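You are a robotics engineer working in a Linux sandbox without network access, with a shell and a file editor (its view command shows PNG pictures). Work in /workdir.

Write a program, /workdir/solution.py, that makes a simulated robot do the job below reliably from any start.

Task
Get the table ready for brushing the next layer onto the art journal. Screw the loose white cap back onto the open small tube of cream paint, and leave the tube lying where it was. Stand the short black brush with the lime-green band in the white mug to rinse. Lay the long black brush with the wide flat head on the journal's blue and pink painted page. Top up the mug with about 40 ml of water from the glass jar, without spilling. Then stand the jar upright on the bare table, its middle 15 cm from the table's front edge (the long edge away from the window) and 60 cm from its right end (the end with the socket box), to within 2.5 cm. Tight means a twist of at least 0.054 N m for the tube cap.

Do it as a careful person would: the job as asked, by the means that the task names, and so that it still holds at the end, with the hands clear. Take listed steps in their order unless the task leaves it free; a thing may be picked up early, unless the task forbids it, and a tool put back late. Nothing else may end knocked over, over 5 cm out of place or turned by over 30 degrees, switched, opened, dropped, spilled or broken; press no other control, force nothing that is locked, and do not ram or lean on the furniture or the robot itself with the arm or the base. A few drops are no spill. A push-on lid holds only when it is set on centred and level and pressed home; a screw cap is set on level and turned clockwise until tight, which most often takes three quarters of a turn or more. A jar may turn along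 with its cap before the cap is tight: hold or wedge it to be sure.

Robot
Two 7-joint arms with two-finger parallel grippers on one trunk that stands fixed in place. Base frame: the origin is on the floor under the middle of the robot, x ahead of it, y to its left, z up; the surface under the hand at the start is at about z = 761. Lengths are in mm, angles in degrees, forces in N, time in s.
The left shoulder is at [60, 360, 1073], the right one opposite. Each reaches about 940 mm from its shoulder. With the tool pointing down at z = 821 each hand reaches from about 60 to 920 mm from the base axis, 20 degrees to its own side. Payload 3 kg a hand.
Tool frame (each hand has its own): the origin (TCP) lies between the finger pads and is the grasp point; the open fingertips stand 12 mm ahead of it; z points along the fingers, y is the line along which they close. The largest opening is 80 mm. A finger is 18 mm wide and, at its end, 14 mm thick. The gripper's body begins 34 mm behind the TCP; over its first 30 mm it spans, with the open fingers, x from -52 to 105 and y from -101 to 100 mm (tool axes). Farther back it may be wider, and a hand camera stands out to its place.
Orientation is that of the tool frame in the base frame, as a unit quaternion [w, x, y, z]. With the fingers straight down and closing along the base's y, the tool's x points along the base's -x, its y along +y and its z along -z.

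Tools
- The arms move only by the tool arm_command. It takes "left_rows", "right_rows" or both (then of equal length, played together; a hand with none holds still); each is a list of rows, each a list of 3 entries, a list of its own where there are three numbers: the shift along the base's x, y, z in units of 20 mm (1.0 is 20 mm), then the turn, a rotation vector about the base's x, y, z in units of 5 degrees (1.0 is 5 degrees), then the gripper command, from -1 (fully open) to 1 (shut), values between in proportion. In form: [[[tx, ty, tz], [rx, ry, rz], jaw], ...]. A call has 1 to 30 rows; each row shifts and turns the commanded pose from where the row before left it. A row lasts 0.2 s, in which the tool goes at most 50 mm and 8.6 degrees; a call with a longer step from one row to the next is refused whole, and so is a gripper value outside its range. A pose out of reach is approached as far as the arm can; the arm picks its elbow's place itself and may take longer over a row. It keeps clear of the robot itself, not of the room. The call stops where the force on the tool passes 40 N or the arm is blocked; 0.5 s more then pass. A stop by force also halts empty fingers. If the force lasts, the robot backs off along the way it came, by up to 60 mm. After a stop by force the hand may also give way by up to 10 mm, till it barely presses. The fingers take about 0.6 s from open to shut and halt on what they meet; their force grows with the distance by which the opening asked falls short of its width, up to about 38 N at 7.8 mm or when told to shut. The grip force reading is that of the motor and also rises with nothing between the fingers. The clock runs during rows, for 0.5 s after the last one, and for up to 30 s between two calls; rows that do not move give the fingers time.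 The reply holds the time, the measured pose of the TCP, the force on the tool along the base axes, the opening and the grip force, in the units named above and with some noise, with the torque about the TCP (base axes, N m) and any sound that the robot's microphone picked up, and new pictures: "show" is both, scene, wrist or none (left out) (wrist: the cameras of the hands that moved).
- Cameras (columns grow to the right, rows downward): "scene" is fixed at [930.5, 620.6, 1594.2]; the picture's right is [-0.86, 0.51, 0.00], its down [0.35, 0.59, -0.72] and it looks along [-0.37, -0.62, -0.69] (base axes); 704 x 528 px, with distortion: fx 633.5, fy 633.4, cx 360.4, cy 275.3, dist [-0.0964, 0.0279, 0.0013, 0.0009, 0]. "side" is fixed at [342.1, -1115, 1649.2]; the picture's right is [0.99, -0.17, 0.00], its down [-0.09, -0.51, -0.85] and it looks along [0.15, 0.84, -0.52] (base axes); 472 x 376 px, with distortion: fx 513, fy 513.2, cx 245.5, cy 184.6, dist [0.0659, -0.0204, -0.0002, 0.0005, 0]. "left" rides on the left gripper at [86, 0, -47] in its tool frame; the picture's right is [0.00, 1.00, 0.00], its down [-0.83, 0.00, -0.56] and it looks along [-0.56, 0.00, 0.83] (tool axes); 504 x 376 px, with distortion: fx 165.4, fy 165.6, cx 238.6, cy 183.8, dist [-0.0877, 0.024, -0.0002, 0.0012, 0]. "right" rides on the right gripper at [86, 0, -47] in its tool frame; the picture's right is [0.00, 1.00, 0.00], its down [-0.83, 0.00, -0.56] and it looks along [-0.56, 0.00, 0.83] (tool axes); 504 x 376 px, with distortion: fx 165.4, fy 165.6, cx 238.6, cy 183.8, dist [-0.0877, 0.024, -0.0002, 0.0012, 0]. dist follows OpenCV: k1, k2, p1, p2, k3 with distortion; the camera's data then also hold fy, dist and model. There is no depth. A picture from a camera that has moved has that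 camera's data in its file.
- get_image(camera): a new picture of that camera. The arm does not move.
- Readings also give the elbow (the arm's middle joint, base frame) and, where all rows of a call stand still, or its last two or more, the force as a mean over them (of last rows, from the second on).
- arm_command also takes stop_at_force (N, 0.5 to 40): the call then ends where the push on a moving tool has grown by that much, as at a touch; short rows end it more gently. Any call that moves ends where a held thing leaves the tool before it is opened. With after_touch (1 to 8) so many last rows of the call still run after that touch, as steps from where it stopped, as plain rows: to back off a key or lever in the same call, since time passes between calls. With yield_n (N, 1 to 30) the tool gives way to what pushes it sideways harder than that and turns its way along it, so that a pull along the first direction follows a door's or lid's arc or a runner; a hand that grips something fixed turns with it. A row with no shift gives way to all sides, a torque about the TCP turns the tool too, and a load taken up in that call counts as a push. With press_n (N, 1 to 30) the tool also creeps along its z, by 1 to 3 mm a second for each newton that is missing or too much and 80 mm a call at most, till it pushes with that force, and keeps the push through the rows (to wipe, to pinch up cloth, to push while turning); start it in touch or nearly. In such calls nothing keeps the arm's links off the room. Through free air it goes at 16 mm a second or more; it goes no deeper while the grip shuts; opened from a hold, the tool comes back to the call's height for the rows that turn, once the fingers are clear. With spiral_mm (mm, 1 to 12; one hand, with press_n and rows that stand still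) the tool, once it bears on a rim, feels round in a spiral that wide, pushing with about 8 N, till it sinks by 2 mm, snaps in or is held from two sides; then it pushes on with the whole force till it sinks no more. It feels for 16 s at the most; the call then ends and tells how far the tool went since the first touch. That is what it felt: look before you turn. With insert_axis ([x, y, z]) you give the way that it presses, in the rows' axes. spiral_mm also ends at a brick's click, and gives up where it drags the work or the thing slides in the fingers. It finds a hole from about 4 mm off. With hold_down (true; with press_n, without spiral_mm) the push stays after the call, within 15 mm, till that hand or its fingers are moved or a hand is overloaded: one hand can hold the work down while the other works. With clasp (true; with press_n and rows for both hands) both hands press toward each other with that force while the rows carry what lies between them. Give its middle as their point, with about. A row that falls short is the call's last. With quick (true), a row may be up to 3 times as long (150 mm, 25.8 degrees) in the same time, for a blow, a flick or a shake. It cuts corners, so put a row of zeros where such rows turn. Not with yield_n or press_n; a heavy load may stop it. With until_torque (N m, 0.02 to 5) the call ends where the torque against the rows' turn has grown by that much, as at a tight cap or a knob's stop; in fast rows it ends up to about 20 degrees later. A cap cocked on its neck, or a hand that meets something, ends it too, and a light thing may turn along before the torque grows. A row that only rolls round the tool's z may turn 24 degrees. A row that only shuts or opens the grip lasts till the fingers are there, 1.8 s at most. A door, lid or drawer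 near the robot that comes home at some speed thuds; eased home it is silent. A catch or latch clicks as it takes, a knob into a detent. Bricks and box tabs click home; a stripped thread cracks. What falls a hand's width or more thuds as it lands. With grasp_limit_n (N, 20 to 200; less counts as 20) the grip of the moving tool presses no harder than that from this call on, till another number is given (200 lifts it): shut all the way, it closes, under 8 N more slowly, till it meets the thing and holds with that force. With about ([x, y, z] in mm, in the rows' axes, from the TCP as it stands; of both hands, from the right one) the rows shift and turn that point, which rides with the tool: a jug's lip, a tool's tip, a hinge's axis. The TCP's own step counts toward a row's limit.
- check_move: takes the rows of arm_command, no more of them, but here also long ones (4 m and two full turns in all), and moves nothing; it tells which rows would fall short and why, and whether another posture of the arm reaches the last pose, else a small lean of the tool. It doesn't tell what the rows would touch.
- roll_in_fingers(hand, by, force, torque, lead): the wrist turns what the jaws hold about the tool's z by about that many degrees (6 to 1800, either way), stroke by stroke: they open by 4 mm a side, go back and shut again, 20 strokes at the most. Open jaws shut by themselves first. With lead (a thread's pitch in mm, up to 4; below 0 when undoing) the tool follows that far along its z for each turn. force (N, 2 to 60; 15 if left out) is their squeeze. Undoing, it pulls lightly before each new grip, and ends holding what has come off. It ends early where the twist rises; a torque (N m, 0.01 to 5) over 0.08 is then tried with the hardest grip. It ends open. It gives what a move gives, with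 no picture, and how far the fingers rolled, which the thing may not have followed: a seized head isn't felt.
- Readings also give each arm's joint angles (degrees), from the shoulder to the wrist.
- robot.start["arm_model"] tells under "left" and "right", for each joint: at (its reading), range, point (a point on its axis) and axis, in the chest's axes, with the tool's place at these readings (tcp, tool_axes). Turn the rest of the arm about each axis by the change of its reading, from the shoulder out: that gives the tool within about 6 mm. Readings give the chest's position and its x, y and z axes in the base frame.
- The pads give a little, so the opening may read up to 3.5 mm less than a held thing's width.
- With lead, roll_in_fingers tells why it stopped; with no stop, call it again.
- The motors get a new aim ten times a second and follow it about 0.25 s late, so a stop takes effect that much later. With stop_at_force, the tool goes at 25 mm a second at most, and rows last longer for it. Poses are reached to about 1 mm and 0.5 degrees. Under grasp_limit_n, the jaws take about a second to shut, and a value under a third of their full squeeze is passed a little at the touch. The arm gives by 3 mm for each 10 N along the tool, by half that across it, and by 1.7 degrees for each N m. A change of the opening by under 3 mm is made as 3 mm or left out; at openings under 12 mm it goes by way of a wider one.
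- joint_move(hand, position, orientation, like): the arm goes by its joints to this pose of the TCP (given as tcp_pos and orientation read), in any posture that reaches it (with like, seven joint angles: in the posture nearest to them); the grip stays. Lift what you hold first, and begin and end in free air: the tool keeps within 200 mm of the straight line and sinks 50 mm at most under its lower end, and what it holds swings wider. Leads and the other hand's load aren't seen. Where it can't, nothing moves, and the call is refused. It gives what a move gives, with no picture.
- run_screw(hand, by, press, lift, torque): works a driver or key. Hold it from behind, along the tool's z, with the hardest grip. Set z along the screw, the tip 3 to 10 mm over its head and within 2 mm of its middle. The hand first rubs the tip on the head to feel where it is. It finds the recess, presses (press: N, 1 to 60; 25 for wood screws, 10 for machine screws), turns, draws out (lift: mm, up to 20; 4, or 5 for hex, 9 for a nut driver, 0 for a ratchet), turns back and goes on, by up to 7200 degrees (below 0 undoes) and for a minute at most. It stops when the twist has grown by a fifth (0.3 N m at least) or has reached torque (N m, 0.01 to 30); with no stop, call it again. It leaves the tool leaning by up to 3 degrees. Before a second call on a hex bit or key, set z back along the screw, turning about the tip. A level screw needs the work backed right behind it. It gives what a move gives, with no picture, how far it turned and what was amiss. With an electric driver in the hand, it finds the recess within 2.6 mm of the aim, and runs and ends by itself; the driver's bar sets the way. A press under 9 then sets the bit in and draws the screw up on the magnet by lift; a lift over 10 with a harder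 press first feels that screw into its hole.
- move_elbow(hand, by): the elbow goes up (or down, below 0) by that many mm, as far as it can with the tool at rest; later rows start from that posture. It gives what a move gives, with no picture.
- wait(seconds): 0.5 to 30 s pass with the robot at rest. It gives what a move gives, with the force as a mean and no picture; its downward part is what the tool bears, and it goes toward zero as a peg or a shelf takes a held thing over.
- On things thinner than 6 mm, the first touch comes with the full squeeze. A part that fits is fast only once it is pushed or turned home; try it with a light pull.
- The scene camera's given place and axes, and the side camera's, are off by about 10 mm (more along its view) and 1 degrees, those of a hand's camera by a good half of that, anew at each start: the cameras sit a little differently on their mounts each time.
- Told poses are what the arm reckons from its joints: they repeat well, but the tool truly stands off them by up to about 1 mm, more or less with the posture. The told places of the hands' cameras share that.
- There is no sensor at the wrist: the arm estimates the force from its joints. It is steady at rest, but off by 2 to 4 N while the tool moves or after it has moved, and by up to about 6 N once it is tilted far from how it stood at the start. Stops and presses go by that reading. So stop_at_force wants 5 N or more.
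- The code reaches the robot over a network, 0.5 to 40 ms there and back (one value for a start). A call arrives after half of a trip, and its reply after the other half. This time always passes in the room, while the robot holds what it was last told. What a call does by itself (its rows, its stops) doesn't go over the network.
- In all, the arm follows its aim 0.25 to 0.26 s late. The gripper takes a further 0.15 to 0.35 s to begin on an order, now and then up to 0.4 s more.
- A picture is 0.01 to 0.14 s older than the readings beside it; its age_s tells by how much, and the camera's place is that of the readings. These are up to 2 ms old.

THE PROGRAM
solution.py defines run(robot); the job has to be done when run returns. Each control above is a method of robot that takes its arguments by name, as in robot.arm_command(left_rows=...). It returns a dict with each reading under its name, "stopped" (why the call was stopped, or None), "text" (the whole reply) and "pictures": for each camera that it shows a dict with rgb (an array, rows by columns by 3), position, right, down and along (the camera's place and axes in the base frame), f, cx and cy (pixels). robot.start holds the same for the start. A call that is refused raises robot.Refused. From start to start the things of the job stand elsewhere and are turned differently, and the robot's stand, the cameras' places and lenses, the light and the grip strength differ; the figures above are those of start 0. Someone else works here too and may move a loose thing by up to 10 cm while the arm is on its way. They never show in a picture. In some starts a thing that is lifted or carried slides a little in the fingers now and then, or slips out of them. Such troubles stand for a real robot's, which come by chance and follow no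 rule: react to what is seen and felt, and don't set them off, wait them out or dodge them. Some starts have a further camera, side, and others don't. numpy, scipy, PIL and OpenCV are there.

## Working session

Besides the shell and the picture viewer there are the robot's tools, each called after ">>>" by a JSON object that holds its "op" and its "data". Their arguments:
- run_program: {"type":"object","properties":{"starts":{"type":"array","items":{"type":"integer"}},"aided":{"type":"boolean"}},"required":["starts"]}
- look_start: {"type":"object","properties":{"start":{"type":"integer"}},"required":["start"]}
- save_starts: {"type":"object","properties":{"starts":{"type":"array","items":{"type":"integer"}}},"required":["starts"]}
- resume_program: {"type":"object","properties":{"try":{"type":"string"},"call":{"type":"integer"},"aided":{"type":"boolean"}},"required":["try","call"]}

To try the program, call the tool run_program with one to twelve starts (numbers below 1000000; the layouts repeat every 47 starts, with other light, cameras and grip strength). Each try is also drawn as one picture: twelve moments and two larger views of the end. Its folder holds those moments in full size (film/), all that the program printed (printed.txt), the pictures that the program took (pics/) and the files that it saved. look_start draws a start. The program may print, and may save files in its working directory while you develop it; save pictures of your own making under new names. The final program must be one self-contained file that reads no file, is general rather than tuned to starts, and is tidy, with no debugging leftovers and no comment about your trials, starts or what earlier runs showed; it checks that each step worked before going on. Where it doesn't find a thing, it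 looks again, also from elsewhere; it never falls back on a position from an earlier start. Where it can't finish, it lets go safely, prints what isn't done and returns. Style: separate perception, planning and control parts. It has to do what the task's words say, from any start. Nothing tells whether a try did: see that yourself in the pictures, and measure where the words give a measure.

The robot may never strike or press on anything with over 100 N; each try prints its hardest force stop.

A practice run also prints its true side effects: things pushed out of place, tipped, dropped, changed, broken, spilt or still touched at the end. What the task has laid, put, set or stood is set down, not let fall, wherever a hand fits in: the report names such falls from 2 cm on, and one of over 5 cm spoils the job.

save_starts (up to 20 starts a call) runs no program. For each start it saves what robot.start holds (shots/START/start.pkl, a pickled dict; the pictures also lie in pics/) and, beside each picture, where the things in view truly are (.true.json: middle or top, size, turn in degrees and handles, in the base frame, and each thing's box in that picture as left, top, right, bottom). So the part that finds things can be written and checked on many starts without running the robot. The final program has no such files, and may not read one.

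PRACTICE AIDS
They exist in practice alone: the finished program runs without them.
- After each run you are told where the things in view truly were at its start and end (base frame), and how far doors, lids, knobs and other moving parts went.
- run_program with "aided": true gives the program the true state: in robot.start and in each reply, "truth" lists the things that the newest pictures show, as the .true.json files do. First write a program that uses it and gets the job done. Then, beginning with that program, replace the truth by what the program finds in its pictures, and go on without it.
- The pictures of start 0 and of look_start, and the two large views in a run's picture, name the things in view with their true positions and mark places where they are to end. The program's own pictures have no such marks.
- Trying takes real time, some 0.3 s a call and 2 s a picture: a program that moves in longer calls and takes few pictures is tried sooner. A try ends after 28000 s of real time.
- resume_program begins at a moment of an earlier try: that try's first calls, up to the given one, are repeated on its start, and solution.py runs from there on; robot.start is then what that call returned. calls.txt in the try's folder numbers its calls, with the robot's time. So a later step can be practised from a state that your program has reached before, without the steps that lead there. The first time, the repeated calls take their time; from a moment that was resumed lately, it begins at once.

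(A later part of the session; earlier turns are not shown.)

>>> {"op": "run_program", "data": {"starts": [0,11,49,50,53,55], "aided": true}}

```text
start 0: the program ran to its end; ended at 400 s after 243 calls; force stops 0; side effects: spilled 34 ml or g; something was spilt; picture: runs/028_start0/film.png
truly, at the start (base frame, mm): small cream paint tube middle [430.0, 180.0, 772.0], turned -90.0 degrees; lime-banded brush middle [638.0, 29.0, 766.0], turned 1.0 degrees; rinsing mug middle [902.0, 108.0, 810.0], turned -10.0 degrees; wide flat brush middle [841.0, -218.0, 767.0], turned 156.0 degrees; art journal middle [667.0, 122.0, 766.0], turned -89.0 degrees; water jar middle [872.0, -33.0, 825.0], turned 26.0 degrees; table front top [345.0, 100.0, 760.0], turned -90.0 degrees; heat tool switch middle [736.0, -371.0, 816.0], slid to 0.0 (shut 0.0, open 12.0); wide flat brush bristles middle [736.0, -171.0, 766.0], turned to 0.1 degrees (shut -45.0, open 45.0); heat tool middle [742.0, -371.0, 786.0], turned 2.0 degrees; red paint dab middle [663.0, -71.0, 765.0], slid to -0.0 (shut 0.0, open 1.0); pink paint dab middle [636.0, -71.0, 765.0], slid to -0.0 (shut 0.0, open 1.0); peach paint dab middle [615.0, -68.0, 765.0], slid to -0.0 (shut 0.0, open 1.0); paint palette middle [659.0, -56.0, 762.0], turned -92.0 degrees; cream paint dab middle [589.0, -62.0, 765.0], slid to -0.0 (shut 0.0, open 1.0); clip lever middle [670.0, 201.0, 777.0], turned to -1.5 degrees (shut -31.0, open 30.0)
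truly, at the end (base frame, mm): small cream paint tube middle [430.0, 180.0, 772.0], turned -90.0 degrees; lime-banded brush middle [638.0, 29.0, 766.0], turned 1.0 degrees; rinsing mug middle [902.0, 108.0, 810.0], turned -10.0 degrees; wide flat brush middle [841.0, -218.0, 767.0], turned 156.0 degrees; art journal middle [667.0, 122.0, 766.0], turned -89.0 degrees; water jar middle [372.0, -147.0, 824.0], turned -13.0 degrees; table front top [345.0, 100.0, 760.0], turned -90.0 degrees; cream paint dab middle [589.0, -62.0, 765.0], slid to -0.0 (shut 0.0, open 1.0); peach paint dab middle [615.0, -68.0, 765.0], slid to -0.0 (shut 0.0, open 1.0); tube cap middle [400.0, 40.0, 769.0], turned -90.0 degrees; pink paint dab middle [636.0, -71.0, 765.0], slid to -0.0 (shut 0.0, open 1.0); red paint dab middle [663.0, -71.0, 765.0], slid to -0.0 (shut 0.0, open 1.0); paint palette middle [659.0, -56.0, 762.0], turned -92.0 degrees; wide flat brush bristles middle [736.0, -171.0, 766.0], turned to 0.1 degrees (shut -45.0, open 45.0); heat tool switch middle [736.0, -371.0, 816.0], slid to 0.0 (shut 0.0, open 12.0); heat tool middle [742.0, -371.0, 786.0], turned 2.0 degrees
truly, parts that move: heat tool switch slides from 0 (shut) to 12 (open) mm: 0 at the start, 0 to 0 on the way, 0 at the end; wide flat brush bristles turns from -45 (shut) to 45 (open) degrees: 0.1 at the start, 0.1 to 0.1 on the way, 0.1 at the end; red paint dab slides from 0 (shut) to 1 (open) mm: -0 at the start, -0 to -0 on the way, -0 at the end; pink paint dab slides from 0 (shut) to 1 (open) mm: -0 at the start, -0 to -0 on the way, -0 at the end; peach paint dab slides from 0 (shut) to 1 (open) mm: -0 at the start, -0 to -0 on the way, -0 at the end; cream paint dab slides from 0 (shut) to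 1 (open) mm: -0 at the start, -0 to -0 on the way, -0 at the end; clip lever turns from -31 (shut) to 30 (open) degrees: -1.5 at the start, -31 to -1.5 on the way, -1.5 at the end; painted page turns from 0 (shut) to 180 (open) degrees: -0 at the start, -0 to -0 on the way, -0 at the end
  dbg levels [59.3 58.9 59.1]
  dbg owed 40.0 188.4 0.0
  dbg pour right 37.7 [1.1 0.3 0.3]
trouble: the arm could not make the pour
  dbg levels [54.6 55.5 56.7]
  dbg owed 28.1 176.5 0.0
  dbg pour left 37.1 [-0.8  0.8  1.2]
  dbg levels [45.5 45.6 46.3]
  dbg owed -5.8 142.5 0.0
cpu 64

start 11: the program ran to its end; ended at 194 s after 131 calls; force stops 0; side effects: spilled 34 ml or g; something was spilt; picture: runs/028_start11/film.png
truly, at the start (base frame, mm): small cream paint tube middle [430.0, 80.0, 772.0], turned -90.0 degrees; lime-banded brush middle [866.0, -156.0, 766.0], turned -175.0 degrees; rinsing mug middle [915.0, -24.0, 810.0], turned -179.0 degrees; wide flat brush middle [624.0, -295.0, 767.0], turned 23.0 degrees; art journal middle [667.0, 22.0, 766.0], turned -89.0 degrees; water jar middle [818.0, -267.0, 825.0], turned 16.0 degrees; table front top [345.0, 0.0, 760.0], turned -90.0 degrees; clip lever middle [670.0, 101.0, 777.0], turned to -1.5 degrees (shut -31.0, open 30.0); large pink paint tube middle [682.0, 187.0, 774.0], turned -82.0 degrees; tube cap middle [743.0, 158.0, 779.0], turned 100.0 degrees; bulldog clip middle [669.0, 110.0, 769.0], turned -89.0 degrees; large peach paint tube middle [686.0, 240.0, 774.0], turned -90.0 degrees; nozzle cap middle [774.0, 201.0, 783.0], turned -82.0 degrees; nozzle cap middle [780.0, 240.0, 783.0], turned -90.0 degrees; painted page middle [667.0, 23.0, 771.0], turned to -0.0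 degrees (shut 0.0, open 180.0); small red paint tube middle [808.0, 170.0, 770.0], turned 100.0 degrees
truly, at the end (base frame, mm): small cream paint tube middle [430.0, 80.0, 772.0], turned -90.0 degrees; lime-banded brush middle [866.0, -156.0, 766.0], turned -175.0 degrees; rinsing mug middle [915.0, -24.0, 810.0], turned -179.0 degrees; wide flat brush middle [624.0, -295.0, 767.0], turned 23.0 degrees; art journal middle [667.0, 22.0, 766.0], turned -89.0 degrees; water jar middle [373.0, -251.0, 824.0], turned -49.0 degrees; table front top [345.0, 0.0, 760.0], turned -90.0 degrees; tube cap middle [400.0, -60.0, 769.0], turned -90.0 degrees; cream paint dab middle [589.0, -162.0, 765.0], slid to -0.0 (shut 0.0, open 1.0); peach paint dab middle [615.0, -168.0, 765.0], slid to -0.0 (shut 0.0, open 1.0); pink paint dab middle [636.0, -171.0, 765.0], slid to -0.0 (shut 0.0, open 1.0); red paint dab middle [663.0, -171.0, 765.0], slid to -0.0 (shut 0.0, open 1.0); paint palette middle [659.0, -156.0, 762.0], turned -92.0 degrees; wide flat brush bristles middle [730.0, -251.0, 766.0], turned to 0.1 degrees (shut -45.0, open 45.0); painted page middle [667.0, 23.0, 771.0], turned to -0.0 degrees (shut 0.0, open 180.0); lime-banded brush bristles middle [780.0, -163.0, 765.0], turned to 0.1 degrees (shut -45.0, open 45.0)
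truly, parts that move: clip lever turns from -31 (shut) to 30 (open) degrees: -1.5 at the start, -31 to -1.5 on the way, -1.5 at the end; painted page turns from 0 (shut) to 180 (open) degrees: -0 at the start, -0 to -0 on the way, -0 at the end; wooden bristle brush bristles turns from -45 (shut) to 45 (open) degrees: 0 at the start, 0 to 0 on the way, 0 at the end; cream paint dab slides from 0 (shut) to 1 (open) mm: -0 at the start, -0 to -0 on the way, -0 at the end; peach paint dab slides from 0 (shut) to 1 (open) mm: -0 at the start, -0 to -0 on the way, -0 at the end; pink paint dab slides from 0 (shut) to 1 (open) mm: -0 at the start, -0 to -0 on the way, -0 at the end; red paint dab slides from 0 (shut) to 1 (open) mm: -0 at the start, -0 to -0 on the way, -0 at the end; wide flat brush bristles turns from -45 (shut) to 45 (open) degrees: 0.1 at the start, 0.1 to 0.1 on the way, 0.1 at the end
  dbg levels [67.4 66.7 66.1]
  dbg owed 40.0 213.8 0.0
  dbg pour right 18.6 [-0.6  1.5 -0.2]
  dbg levels [53.3 54.  54.8]
  dbg owed -2.4 171.4 0.0
cpu 28

start 49: the program ran to its end; ended at 210 s after 130 calls; force stops 0; side effects: spilled 34 ml or g; something was spilt; picture: runs/028_start49/film.png
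truly, at the start (base frame, mm): small cream paint tube middle [430.0, 130.0, 772.0], turned -90.0 degrees; lime-banded brush middle [638.0, -21.0, 766.0], turned 1.0 degrees; rinsing mug middle [874.0, -20.0, 810.0], turned -89.0 degrees; wide flat brush middle [534.0, -259.0, 767.0], turned 52.0 degrees; art journal middle [667.0, 72.0, 766.0], turned -89.0 degrees; water jar middle [689.0, -269.0, 825.0], turned 54.0 degrees; table front top [345.0, 50.0, 760.0], turned -90.0 degrees; heat tool switch middle [736.0, -421.0, 816.0], slid to 0.0 (shut 0.0, open 12.0); heat tool middle [742.0, -421.0, 786.0], turned 2.0 degrees; wide flat brush bristles middle [606.0, -169.0, 766.0], turned to 0.1 degrees (shut -45.0, open 45.0); clip lever middle [670.0, 151.0, 777.0], turned to -1.5 degrees (shut -31.0, open 30.0); bulldog clip middle [669.0, 160.0, 769.0], turned -89.0 degrees; large pink paint tube middle [682.0, 237.0, 774.0], turned -82.0 degrees; tube cap middle [743.0, 208.0, 779.0], turned 100.0 degrees; pink paint dab middle [636.0, -121.0, 765.0], slid to -0.0 (shut 0.0, open 1.0); peach paint dab middle [615.0, -118.0, 765.0], slid to -0.0 (shut 0.0, open 1.0)
truly, at the end (base frame, mm): small cream paint tube middle [430.0, 130.0, 772.0], turned -90.0 degrees; lime-banded brush middle [638.0, -21.0, 766.0], turned 1.0 degrees; rinsing mug middle [874.0, -20.0, 810.0], turned -89.0 degrees; wide flat brush middle [534.0, -259.0, 767.0], turned 52.0 degrees; art journal middle [667.0, 72.0, 766.0], turned -89.0 degrees; water jar middle [372.0, -197.0, 824.0], turned 49.0 degrees; table front top [345.0, 50.0, 760.0], turned -90.0 degrees; wide flat brush bristles middle [606.0, -169.0, 766.0], turned to 0.1 degrees (shut -45.0, open 45.0); cream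 paint dab middle [589.0, -112.0, 765.0], slid to -0.0 (shut 0.0, open 1.0); tube cap middle [400.0, -10.0, 769.0], turned -90.0 degrees; peach paint dab middle [615.0, -118.0, 765.0], slid to -0.0 (shut 0.0, open 1.0); pink paint dab middle [636.0, -121.0, 765.0], slid to -0.0 (shut 0.0, open 1.0); red paint dab middle [663.0, -121.0, 765.0], slid to -0.0 (shut 0.0, open 1.0); paint palette middle [659.0, -106.0, 762.0], turned -92.0 degrees; lime-banded brush bristles middle [725.0, -19.0, 765.0], turned to 0.1 degrees (shut -45.0, open 45.0); heat tool switch middle [736.0, -421.0, 816.0], slid to 0.0 (shut 0.0, open 12.0)
truly, parts that move: heat tool switch slides from 0 (shut) to 12 (open) mm: 0 at the start, 0 to 0 on the way, 0 at the end; wide flat brush bristles turns from -45 (shut) to 45 (open) degrees: 0.1 at the start, 0.1 to 0.1 on the way, 0.1 at the end; clip lever turns from -31 (shut) to 30 (open) degrees: -1.5 at the start, -1.5 to -1.5 on the way, -1.5 at the end; pink paint dab slides from 0 (shut) to 1 (open) mm: -0 at the start, -0 to -0 on the way, -0 at the end; peach paint dab slides from 0 (shut) to 1 (open) mm: -0 at the start, -0 to -0 on the way, -0 at the end; painted page turns from 0 (shut) to 180 (open) degrees: -0 at the start, -0 to -0 on the way, -0 at the end; lime-banded brush bristles turns from -45 (shut) to 45 (open) degrees: 0.1 at the start, 0.1 to 0.1 on the way, 0.1 at the end; cream paint dab slides from 0 (shut) to 1 (open) mm: -0 at the start, -0 to -0 on the way, -0 at the end
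  dbg levels [61.9 61.2 61. ]
  dbg owed 40.0 195.1 0.0
  dbg pour left 32.8 [ 1.1 -0.7 -1.3]
  dbg levels [47.5 48.2 49. ]
  dbg owed -4.1 151.0 0.0
cpu 41

start 50: the program ran to its end; ended at 199 s after 131 calls; force stops 0; side effects: spilled 32 ml or g; something was spilt; picture: runs/028_start50/film.png
truly, at the start (base frame, mm): small cream paint tube middle [430.0, 180.0, 772.0], turned -90.0 degrees; lime-banded brush middle [791.0, -189.0, 766.0], turned 97.0 degrees; rinsing mug middle [911.0, 21.0, 810.0], turned -87.0 degrees; wide flat brush middle [613.0, -136.0, 767.0], turned 6.0 degrees; art journal middle [667.0, 122.0, 766.0], turned -89.0 degrees; water jar middle [908.0, -140.0, 825.0], turned 104.0 degrees; table front top [345.0, 100.0, 760.0], turned -90.0 degrees; pink grid ruler middle [524.0, 229.0, 762.0], turned -91.0 degrees; clip lever middle [670.0, 201.0, 777.0], turned to -1.5 degrees (shut -31.0, open 30.0); bulldog clip middle [669.0, 210.0, 769.0], turned -89.0 degrees; cream paint dab middle [589.0, -62.0, 765.0], slid to -0.0 (shut 0.0, open 1.0); peach paint dab middle [615.0, -68.0, 765.0], slid to -0.0 (shut 0.0, open 1.0); large pink paint tube middle [682.0, 287.0, 774.0], turned -82.0 degrees; ribbon offcut middle [573.0, 371.0, 762.0], its own corners [[555.0, 388.0, 762.0], [579.0, 349.0, 762.0], [591.0, 355.0, 762.0], [568.0, 393.0, 762.0]], 100% lying open; painted page middle [667.0, 122.0, 771.0], turned to -0.0 degrees (shut 0.0, open 180.0); pink paint dab middle [636.0, -71.0, 765.0], slid to -0.0 (shut 0.0, open 1.0)
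truly, at the end (base frame, mm): small cream paint tube middle [430.0, 180.0, 772.0], turned -90.0 degrees; lime-banded brush middle [791.0, -189.0, 766.0], turned 97.0 degrees; rinsing mug middle [911.0, 21.0, 810.0], turned -87.0 degrees; wide flat brush middle [613.0, -136.0, 767.0], turned 6.0 degrees; art journal middle [667.0, 122.0, 766.0], turned -89.0 degrees; water jar middle [370.0, -148.0, 824.0], turned -170.0 degrees; table front top [345.0, 100.0, 760.0], turned -90.0 degrees; cream paint dab middle [589.0, -62.0, 765.0], slid to -0.0 (shut 0.0, open 1.0); peach paint dab middle [615.0, -68.0, 765.0], slid to -0.0 (shut 0.0, open 1.0); tube cap middle [400.0, 40.0, 769.0], turned -90.0 degrees; pink paint dab middle [636.0, -71.0, 765.0], slid to -0.0 (shut 0.0, open 1.0); red paint dab middle [663.0, -71.0, 765.0], slid to -0.0 (shut 0.0, open 1.0); paint palette middle [659.0, -56.0, 762.0], turned -92.0 degrees; wide flat brush bristles middle [727.0, -123.0, 766.0], turned to 0.1 degrees (shut -45.0, open 45.0); heat tool switch middle [736.0, -371.0, 816.0], slid to 0.0 (shut 0.0, open 12.0); lime-banded brush bristles middle [781.0, -103.0, 765.0], turned to 0.1 degrees (shut -45.0, open 45.0)
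truly, parts that move: clip lever turns from -31 (shut) to 30 (open) degrees: -1.5 at the start, -31 to -1.5 on the way, -31 at the end; cream paint dab slides from 0 (shut) to 1 (open) mm: -0 at the start, -0 to -0 on the way, -0 at the end; peach paint dab slides from 0 (shut) to 1 (open) mm: -0 at the start, -0 to -0 on the way, -0 at the end; painted page turns from 0 (shut) to 180 (open) degrees: -0 at the start, -0 to -0 on the way, -0 at the end; pink paint dab slides from 0 (shut) to 1 (open) mm: -0 at the start, -0 to -0 on the way, -0 at the end; red paint dab slides from 0 (shut) to 1 (open) mm: -0 at the start, -0 to -0 on the way, -0 at the end; wide flat brush bristles turns from -45 (shut) to 45 (open) degrees: 0.1 at the start, 0.1 to 0.1 on the way, 0.1 at the end; heat tool switch slides from 0 (shut) to 12 (open) mm: 0 at the start, 0 to 0 on the way, 0 at the end
  dbg levels [58.3 58.3 57.6]
  dbg owed 40.0 186.7 0.0
  dbg pour right 33.0 [ 2.   0.3 -1.5]
  dbg levels [43.9 44.9 44.9]
  dbg owed -5.8 140.8 0.0
cpu 32

start 53: the program ran to its end; ended at 354 s after 221 calls; force stops 0; side effects: spilled 33 ml or g; something was spilt; picture: runs/028_start53/film.png
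truly, at the start (base frame, mm): small cream paint tube middle [480.0, 80.0, 772.0], turned -90.0 degrees; lime-banded brush middle [688.0, -71.0, 766.0], turned 1.0 degrees; rinsing mug middle [883.0, -95.0, 810.0], turned -100.0 degrees; wide flat brush middle [916.0, -289.0, 767.0], turned -173.0 degrees; art journal middle [717.0, 22.0, 766.0], turned -89.0 degrees; water jar middle [673.0, -259.0, 825.0], turned -121.0 degrees; table front top [395.0, 0.0, 760.0], turned -90.0 degrees; ribbon offcut middle [623.0, 271.0, 762.0], its own corners [[605.0, 288.0, 762.0], [628.0, 250.0, 762.0], [641.0, 255.0, 762.0], [618.0, 293.0, 762.0]], 100% lying open; large pink paint tube middle [732.0, 187.0, 774.0], turned -82.0 degrees; large peach paint tube middle [736.0, 240.0, 774.0], turned -90.0 degrees; pink grid ruler middle [574.0, 129.0, 762.0], turned -91.0 degrees; clip lever middle [720.0, 101.0, 777.0], turned to -1.5 degrees (shut -31.0, open 30.0); bulldog clip middle [719.0, 110.0, 769.0], turned -89.0 degrees; tube cap middle [793.0, 158.0, 779.0], turned 100.0 degrees; nozzle cap middle [824.0, 201.0, 783.0], turned -82.0 degrees; nozzle cap middle [830.0, 240.0, 783.0], turned -90.0 degrees
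truly, at the end (base frame, mm): small cream paint tube middle [480.0, 80.0, 772.0], turned -90.0 degrees; lime-banded brush middle [688.0, -71.0, 766.0], turned 1.0 degrees; rinsing mug middle [883.0, -95.0, 810.0], turned -100.0 degrees; wide flat brush middle [916.0, -289.0, 767.0], turned -173.0 degrees; art journal middle [717.0, 22.0, 766.0], turned -89.0 degrees; water jar middle [423.0, -243.0, 824.0], turned -127.0 degrees; table front top [395.0, 0.0, 760.0], turned -90.0 degrees; tube cap middle [450.0, -60.0, 769.0], turned -90.0 degrees; cream paint dab middle [640.0, -162.0, 765.0], slid to -0.0 (shut 0.0, open 1.0); peach paint dab middle [665.0, -168.0, 765.0], slid to -0.0 (shut 0.0, open 1.0); pink paint dab middle [687.0, -171.0, 765.0], slid to -0.0 (shut 0.0, open 1.0); red paint dab middle [713.0, -171.0, 765.0], slid to -0.0 (shut 0.0, open 1.0); paint palette middle [709.0, -156.0, 762.0], turned -92.0 degrees; lime-banded brush bristles middle [775.0, -69.0, 765.0], turned to 0.1 degrees (shut -45.0, open 45.0); painted page middle [717.0, 23.0, 771.0], turned to -0.0 degrees (shut 0.0, open 180.0); wide flat brush bristles middle [802.0, -303.0, 766.0], turned to 0.1 degrees (shut -45.0, open 45.0)
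truly, parts that move: clip lever turns from -31 (shut) to 30 (open) degrees: -1.5 at the start, -1.5 to -1.5 on the way, -1.5 at the end; painted page turns from 0 (shut) to 180 (open) degrees: -0 at the start, -0 to -0 on the way, -0 at the end; cream paint dab slides from 0 (shut) to 1 (open) mm: -0 at the start, -0 to -0 on the way, -0 at the end; peach paint dab slides from 0 (shut) to 1 (open) mm: -0 at the start, -0 to -0 on the way, -0 at the end; pink paint dab slides from 0 (shut) to 1 (open) mm: -0 at the start, -0 to -0 on the way, -0 at the end; red paint dab slides from 0 (shut) to 1 (open) mm: -0 at the start, -0 to -0 on the way, -0 at the end; heat tool switch slides from 0 (shut) to 12 (open) mm: 0 at the start, 0 to 0 on the way, 0 at the end; wide flat brush bristles turns from -45 (shut) to 45 (open) degrees: 0.1 at the start, 0.1 to 0.1 on the way, 0.1 at the end
  dbg levels [62.8 61.9 61.6]
  dbg owed 40.0 198.5 0.0
  STOP 86 arm_command stopped in row 10 (left hand): the held thing left the tool; the commanded pose is now the measured one
trouble: the jar slid in the fingers
trouble: the jar had to be stood down on the way
  dbg levels [63.3 62.8 63.4]
  dbg owed 45.1 203.6 0.0
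  dbg pour left 27.9 [ 1.6 -0.5 -1.8]
  dbg levels [48.9 49.2 49.3]
  dbg owed -4.1 154.4 0.0
cpu 62

start 55: the program ran to its end; ended at 201 s after 131 calls; force stops 0; side effects: spilled 29 ml or g; something was spilt; picture: runs/028_start55/film.png
truly, at the start (base frame, mm): small cream paint tube middle [430.0, 130.0, 772.0], turned -90.0 degrees; lime-banded brush middle [709.0, -34.0, 766.0], turned 2.0 degrees; rinsing mug middle [894.0, -96.0, 810.0], turned 19.0 degrees; wide flat brush middle [615.0, -257.0, 767.0], turned -21.0 degrees; art journal middle [667.0, 72.0, 766.0], turned -89.0 degrees; water jar middle [772.0, -284.0, 825.0], turned 96.0 degrees; table front top [345.0, 50.0, 760.0], turned -90.0 degrees; clip lever middle [670.0, 151.0, 777.0], turned to -1.5 degrees (shut -31.0, open 30.0); bulldog clip middle [669.0, 160.0, 769.0], turned -89.0 degrees; large pink paint tube middle [682.0, 237.0, 774.0], turned -82.0 degrees; tube cap middle [743.0, 208.0, 779.0], turned 100.0 degrees; pink grid ruler middle [524.0, 179.0, 762.0], turned -91.0 degrees; large peach paint tube middle [686.0, 290.0, 774.0], turned -90.0 degrees; painted page middle [667.0, 72.0, 771.0], turned to -0.0 degrees (shut 0.0, open 180.0); nozzle cap middle [774.0, 250.0, 783.0], turned -82.0 degrees; cream paint dab middle [589.0, -112.0, 765.0], slid to -0.0 (shut 0.0, open 1.0)
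truly, at the end (base frame, mm): small cream paint tube middle [430.0, 130.0, 772.0], turned -90.0 degrees; lime-banded brush middle [709.0, -34.0, 766.0], turned 2.0 degrees; rinsing mug middle [894.0, -96.0, 810.0], turned 19.0 degrees; wide flat brush middle [615.0, -257.0, 767.0], turned -21.0 degrees; art journal middle [667.0, 72.0, 766.0], turned -89.0 degrees; water jar middle [371.0, -200.0, 824.0], turned -167.0 degrees; table front top [345.0, 50.0, 760.0], turned -90.0 degrees; cream paint dab middle [589.0, -112.0, 765.0], slid to -0.0 (shut 0.0, open 1.0); tube cap middle [400.0, -10.0, 769.0], turned -90.0 degrees; peach paint dab middle [615.0, -118.0, 765.0], slid to -0.0 (shut 0.0, open 1.0); pink paint dab middle [636.0, -121.0, 765.0], slid to -0.0 (shut 0.0, open 1.0); red paint dab middle [663.0, -121.0, 765.0], slid to -0.0 (shut 0.0, open 1.0); paint palette middle [659.0, -106.0, 762.0], turned -92.0 degrees; wide flat brush bristles middle [723.0, -297.0, 766.0], turned to 0.1 degrees (shut -45.0, open 45.0); heat tool switch middle [736.0, -421.0, 816.0], slid to 0.0 (shut 0.0, open 12.0); painted page middle [667.0, 72.0, 771.0], turned to -0.0 degrees (shut 0.0, open 180.0)
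truly, parts that move: clip lever turns from -31 (shut) to 30 (open) degrees: -1.5 at the start, -31 to -1.5 on the way, -31 at the end; painted page turns from 0 (shut) to 180 (open) degrees: -0 at the start, -0 to -0 on the way, -0 at the end; cream paint dab slides from 0 (shut) to 1 (open) mm: -0 at the start, -0 to -0 on the way, -0 at the end; lime-banded brush bristles turns from -45 (shut) to 45 (open) degrees: 0.1 at the start, 0.1 to 0.1 on the way, 0.1 at the end; peach paint dab slides from 0 (shut) to 1 (open) mm: -0 at the start, -0 to -0 on the way, -0 at the end; pink paint dab slides from 0 (shut) to 1 (open) mm: -0 at the start, -0 to -0 on the way, -0 at the end; red paint dab slides from 0 (shut) to 1 (open) mm: -0 at the start, -0 to -0 on the way, -0 at the end; wide flat brush bristles turns from -45 (shut) to 45 (open) degrees: -0.3 at the start, -0.3 to 0.1 on the way, 0.1 at the end
  dbg levels [58.3 57.7 57.9]
  dbg owed 40.0 185.0 0.0
  dbg pour right 22.8 [0.6 2.3 1.5]
  dbg levels [45.7 46.  46.7]
  dbg owed -0.7 144.2 0.0
cpu 28
```

```bash
cd /workdir; ls; wc -l src/*.py; cat build.sh; ls runs | tail -20; cat tmp/exp_spill.py
```

```text
__pycache__
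build.sh
dev
pics
runs
shots
solution.py
src
start0
tmp
   189 src/p1_geometry.py
   159 src/p2a.py
   264 src/p2b.py
    96 src/p2c.py
   139 src/p2d.py
   741 src/p3_planning.py
   582 src/p4_control.py
  2170 total
#!/bin/bash
cd /workdir
PARTS="src/p1_geometry.py src/p2a.py src/p2b.py src/p2c.py src/p2d.py src/p3_planning.py src/p4_control.py"
case $1 in
 dev) cat $PARTS dev/hooks.py $2 > solution.py;;
 final) cat $PARTS > solution.py;;
esac
python -m py_compile solution.py && wc -l solution.py
025_start49
025_start5
025_start58
025_start63
025_start7
026_start11
027_start0
027_start11
027_start48
027_start50
027_start51
027_start53
027_start55
027_start59
028_start0
028_start11
028_start49
028_start50
028_start53
028_start55
_tj=tipped_jar; _pour=Job.tip_jar
def pour2(self,hand,route,mug,tilts):
    global tipped_jar
    sh=hand.arm.shoulder; m=self.scene.things['mug'].point(0.)
    off=-heading(route.notes["direction"])*85+UP*15
    d=lambda p:np.linalg.norm((p-sh)[:2]); off=off-unit((m-sh)*[1,1,0])*max(0,d(m+off)-d(m))
    tipped_jar=lambda *a,**k: shifted(_tj(*a,**k),off)
    try: _pour(self,hand,route,mug,tilts)
    finally: tipped_jar=_tj
Job.tip_jar=pour2
POUR_TOLERANCE=25
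import builtins
def print(*a,**k):
    if a and 'found' in str(a[0]) and 'dbg' in str(a[0]): return
    builtins.print(*a,**k)
def _run(robot):
    global ATTEMPTS
    ATTEMPTS=3
    job=Job(robot); job.persist(job.pour_and_set_jar)
```

```bash
cd /workdir; cat src/p2d.py
```

```text
def find_neck(views, guess):
    """The tip of the upright tube's neck, where a dot of paint lies in a white ring."""
    def score(tips, _=None):
        dot, white = (np.array([view.colours(tips[:, None] + ring(radius, 0, 12)) @ YELLOW for view in views]) for radius in (1.5, 4.3))
        return np.nan_to_num(np.tanh(dot - white)).mean((0, 2))

    across = np.arange(-12, 12.1, 1.5)
    tips = guess + points_at(across, across, np.arange(-21, 12.1, 1.5))
    tip = climb(score, tips[score(tips).argmax()], [1, 1, 1], (0.8, 0.4, 0.2))
    return tip if score(tip[None])[0] > 0.45 else None


def standing_frames(mug, stances):
    """Frames of the short brush in the mug, given the side on which it leans on the rim and the place of its tip."""
    rim = mug.point(TABLE + MUG_HEIGHT) + heading(stances[:, 0]) * (MUG_BORE - 4)
    tip = mug.point(TABLE + MUG_FLOOR + 3) + heading(stances[:, 0]) * stances[:, 1:2] + heading(stances[:, 0] + 90) * stances[:, 2:]
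    down = unit(tip - rim)
    level = unit(np.cross(UP, down))
    return pose(tip - down * BRUSH_LENGTH["short brush"] / 2, np.stack([down, level, np.cross(down, level)], -1))


def find_standing_brush(views, mug, least_score):
    """The tip and the end of the short brush as it leans in the mug, if it is there."""
    def score(stances, spread):
        return evidence(views, lambda eye, gap: lime_band_cues(eye, gap, -30, 0.0), standing_frames(mug, stances), spread)[0]

    stances = np.stack(combinations(np.arange(0.0, 360, 6), np.arange(-38, 1, 9.5), np.arange(-27, 28, 9)), -1)
    stances = stances[np.hypot(stances[:, 1], stances[:, 2]) < MUG_BORE + 2]
    fits = np.array([climb(score, stances[i], [2, 2, 2], (1.5, 0.7)) for i in np.argsort(-score(stances, 3.0))[:6]])
    scores = score(fits, 0.0)
    ends = carried(standing_frames(mug, fits)[scores.argmax()], np.outer([0.5, -0.5], X_AXIS) * BRUSH_LENGTH["short brush"])
    return ends if scores.max() > least_score else None


def find_held_jar(view, held):
    """The tool's pose in the frame of the jar, which may have slid between the pads, from the bright rings of its neck."""
    def frames(slides):
        return view.tool @ shifted(np.linalg.inv(held), slides)

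    def score(slides, spread):
        return evidence([view], glass_ring_cues, frames(slides), spread)[0]

    slides = points_at(np.arange(-24, 24.1, 1.5), 0, np.arange(-12, 12.1, 1.5))
    best = climb(score, slides[score(slides, 1.0).argmax()], [1, 0.5, 1], (1.0, 0.5, 0.25))
    return np.linalg.inv(frames(best[None])[0]) @ view.tool if score(best[None], 0.0)[0] > 0.25 else held


def water_level(view, jar):
    """How high the green water stands in the jar, given the jar's frame; None if its outline is not clear."""
    outward = ring(1, 0, 72)

    def score(shifts, _=None):
        edge = carried(jar, shifts * [0, 0, 1])[:, None] + shifts[:, None] * [1, 1, 0] + outward * WATER_RADIUS
        gap = 1.5 * np.linalg.norm(edge - view.centre, axis=-1, keepdims=True) / view.matrix[0, 0]
        across = gap * unit(np.cross(np.cross(UP, outward), view.centre - edge))
        deep, inner, outer = (view.colours(edge + side * across) @ GREEN for side in (-3, -1, 1))
        hidden = np.zeros(inner.shape, bool)
        eye, local = (carried(np.linalg.inv(jar), points) for points in (view.centre[None], edge))
        for radius, z, thickness in JAR_RINGS:
            crossing = local + (eye - local) * ((z - local[..., 2:]) / (eye[:, 2] - local[..., 2:]))
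            hidden |= np.abs(np.linalg.norm(crossing[..., :2], axis=-1) - radius) < thickness + 3
        support = np.where(hidden, np.nan, np.tanh(inner.clip(None, 0.4) - outer.clip(-1.0, 0.1)) * (1.2 + 3 * deep).clip(0, 1))
        return np.nansum(support, 1) / (np.isfinite(support).sum(1) + 8) - 0.02 * (shifts[:, :2] ** 2).sum(1)

    shifts = points_at([-1.2, 0, 1.2], [-1.2, 0, 1.2], np.arange(30, 88.1, 1))
    best = climb(score, shifts[score(shifts).argmax()], [0.5, 0.5, 1], (0.8, 0.4, 0.2, 0.1))
    return float(best[2]) if score(best[None])[0] > 0.15 else None


class Sight:
    """Keeps the scene up to date from the pictures that the hands take."""
    WORK_AREA = Grid(290, 1080, -560, 560, 2.0)

    def __init__(self, scene):
        self.scene = scene
        self.cameras = {side: Camera() for side in SIDES}

    def view(self, side, picture, tool, opening):
        return View(self.cameras[side], picture, tool, opening)

    def take_in(self, views):
        """Reads the whole table from the views of a survey; gives the names of what it could not find."""
        scene, things = self.scene, {}
        if scene.clutter is None:
            calibrate(views)
            balance_colours(views)
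        scene.standing_brush = None
        for name, looks in LOOKS.items():
            if name == "cap" and scene.capped or name == "short brush" and scene.standing_brush is not None:
                continue
            page = things.get("page")
            things[name], score = best_fit(views, name, spots_on_table(views, name, self.WORK_AREA, page, 8), page)
            print("  dbg found", name, np.round([things[name].x, things[name].y, things[name].yaw], 1), round(score, 2))
            if score < looks.least_score:
                return [name]
            if name == "mug":
                things[name] = replace(things[name], yaw=handle_direction(views, things[name]))
                scene.standing_brush = find_standing_brush(views, things[name], 0.35)
        scene.jar_goal = scene.jar_goal or find_jar_goal(views, things["page"])
        if scene.jar_goal is None:
            return ["the table's edges"]
        scene.things = things
        scene.clutter = find_clutter(views, scene)
        return []

    def follow(self, name, views):
        """Updates a thing from ever newer views, and the tall things near it; tells whether the thing is still to be seen."""
        for other in {"mug", "jar"} & set(self.scene.things) - {name}:
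            self.relocate(other, views[-1], 0.45)
        found = self.relocate(name, views[-1], LOOKS[name].least_score)
        if found == "in place":
            spot, score = fitted(views, name, self.scene.things[name], self.scene.things["page"])
            if score > LOOKS[name].least_score:
                self.put(name, spot)
        return found != "lost"

    def relocate(self, name, view, least_score):
        """Checks a thing against one view, and looks round for it where its known place fits less than well."""
        known, page = self.scene.things[name], self.scene.things["page"]
        if share_seen([view], name, known, page) < 0.5:
            return "hidden"
        score = fitted([view], name, known, page)[1]
        if score < least_score + 0.1:
            spot, better = best_fit([view], name, spots_nearby([view], name, known, page), page)
            if better > max(score + 0.15, least_score) and share_seen([view], name, spot, page) > 0.6:
                print("  dbg moved", name, known, spot, round(score, 2), round(better, 2))
                self.put(name, spot)
                return "moved"
        return "in place" if score > 0.6 * least_score else "lost"

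    def put(self, name, spot):
        scene, known = self.scene, self.scene.things[name]
        if LOOKS[name].round or name == "page":
            spot = replace(spot, yaw=known.yaw + (name == "page") * wrap(2 * (spot.yaw - known.yaw)) / 2)
        if name == "mug" and scene.standing_brush is not None:
            scene.standing_brush = scene.standing_brush + spot.point(0.0) - known.point(0.0)
        scene.things[name] = spot
```

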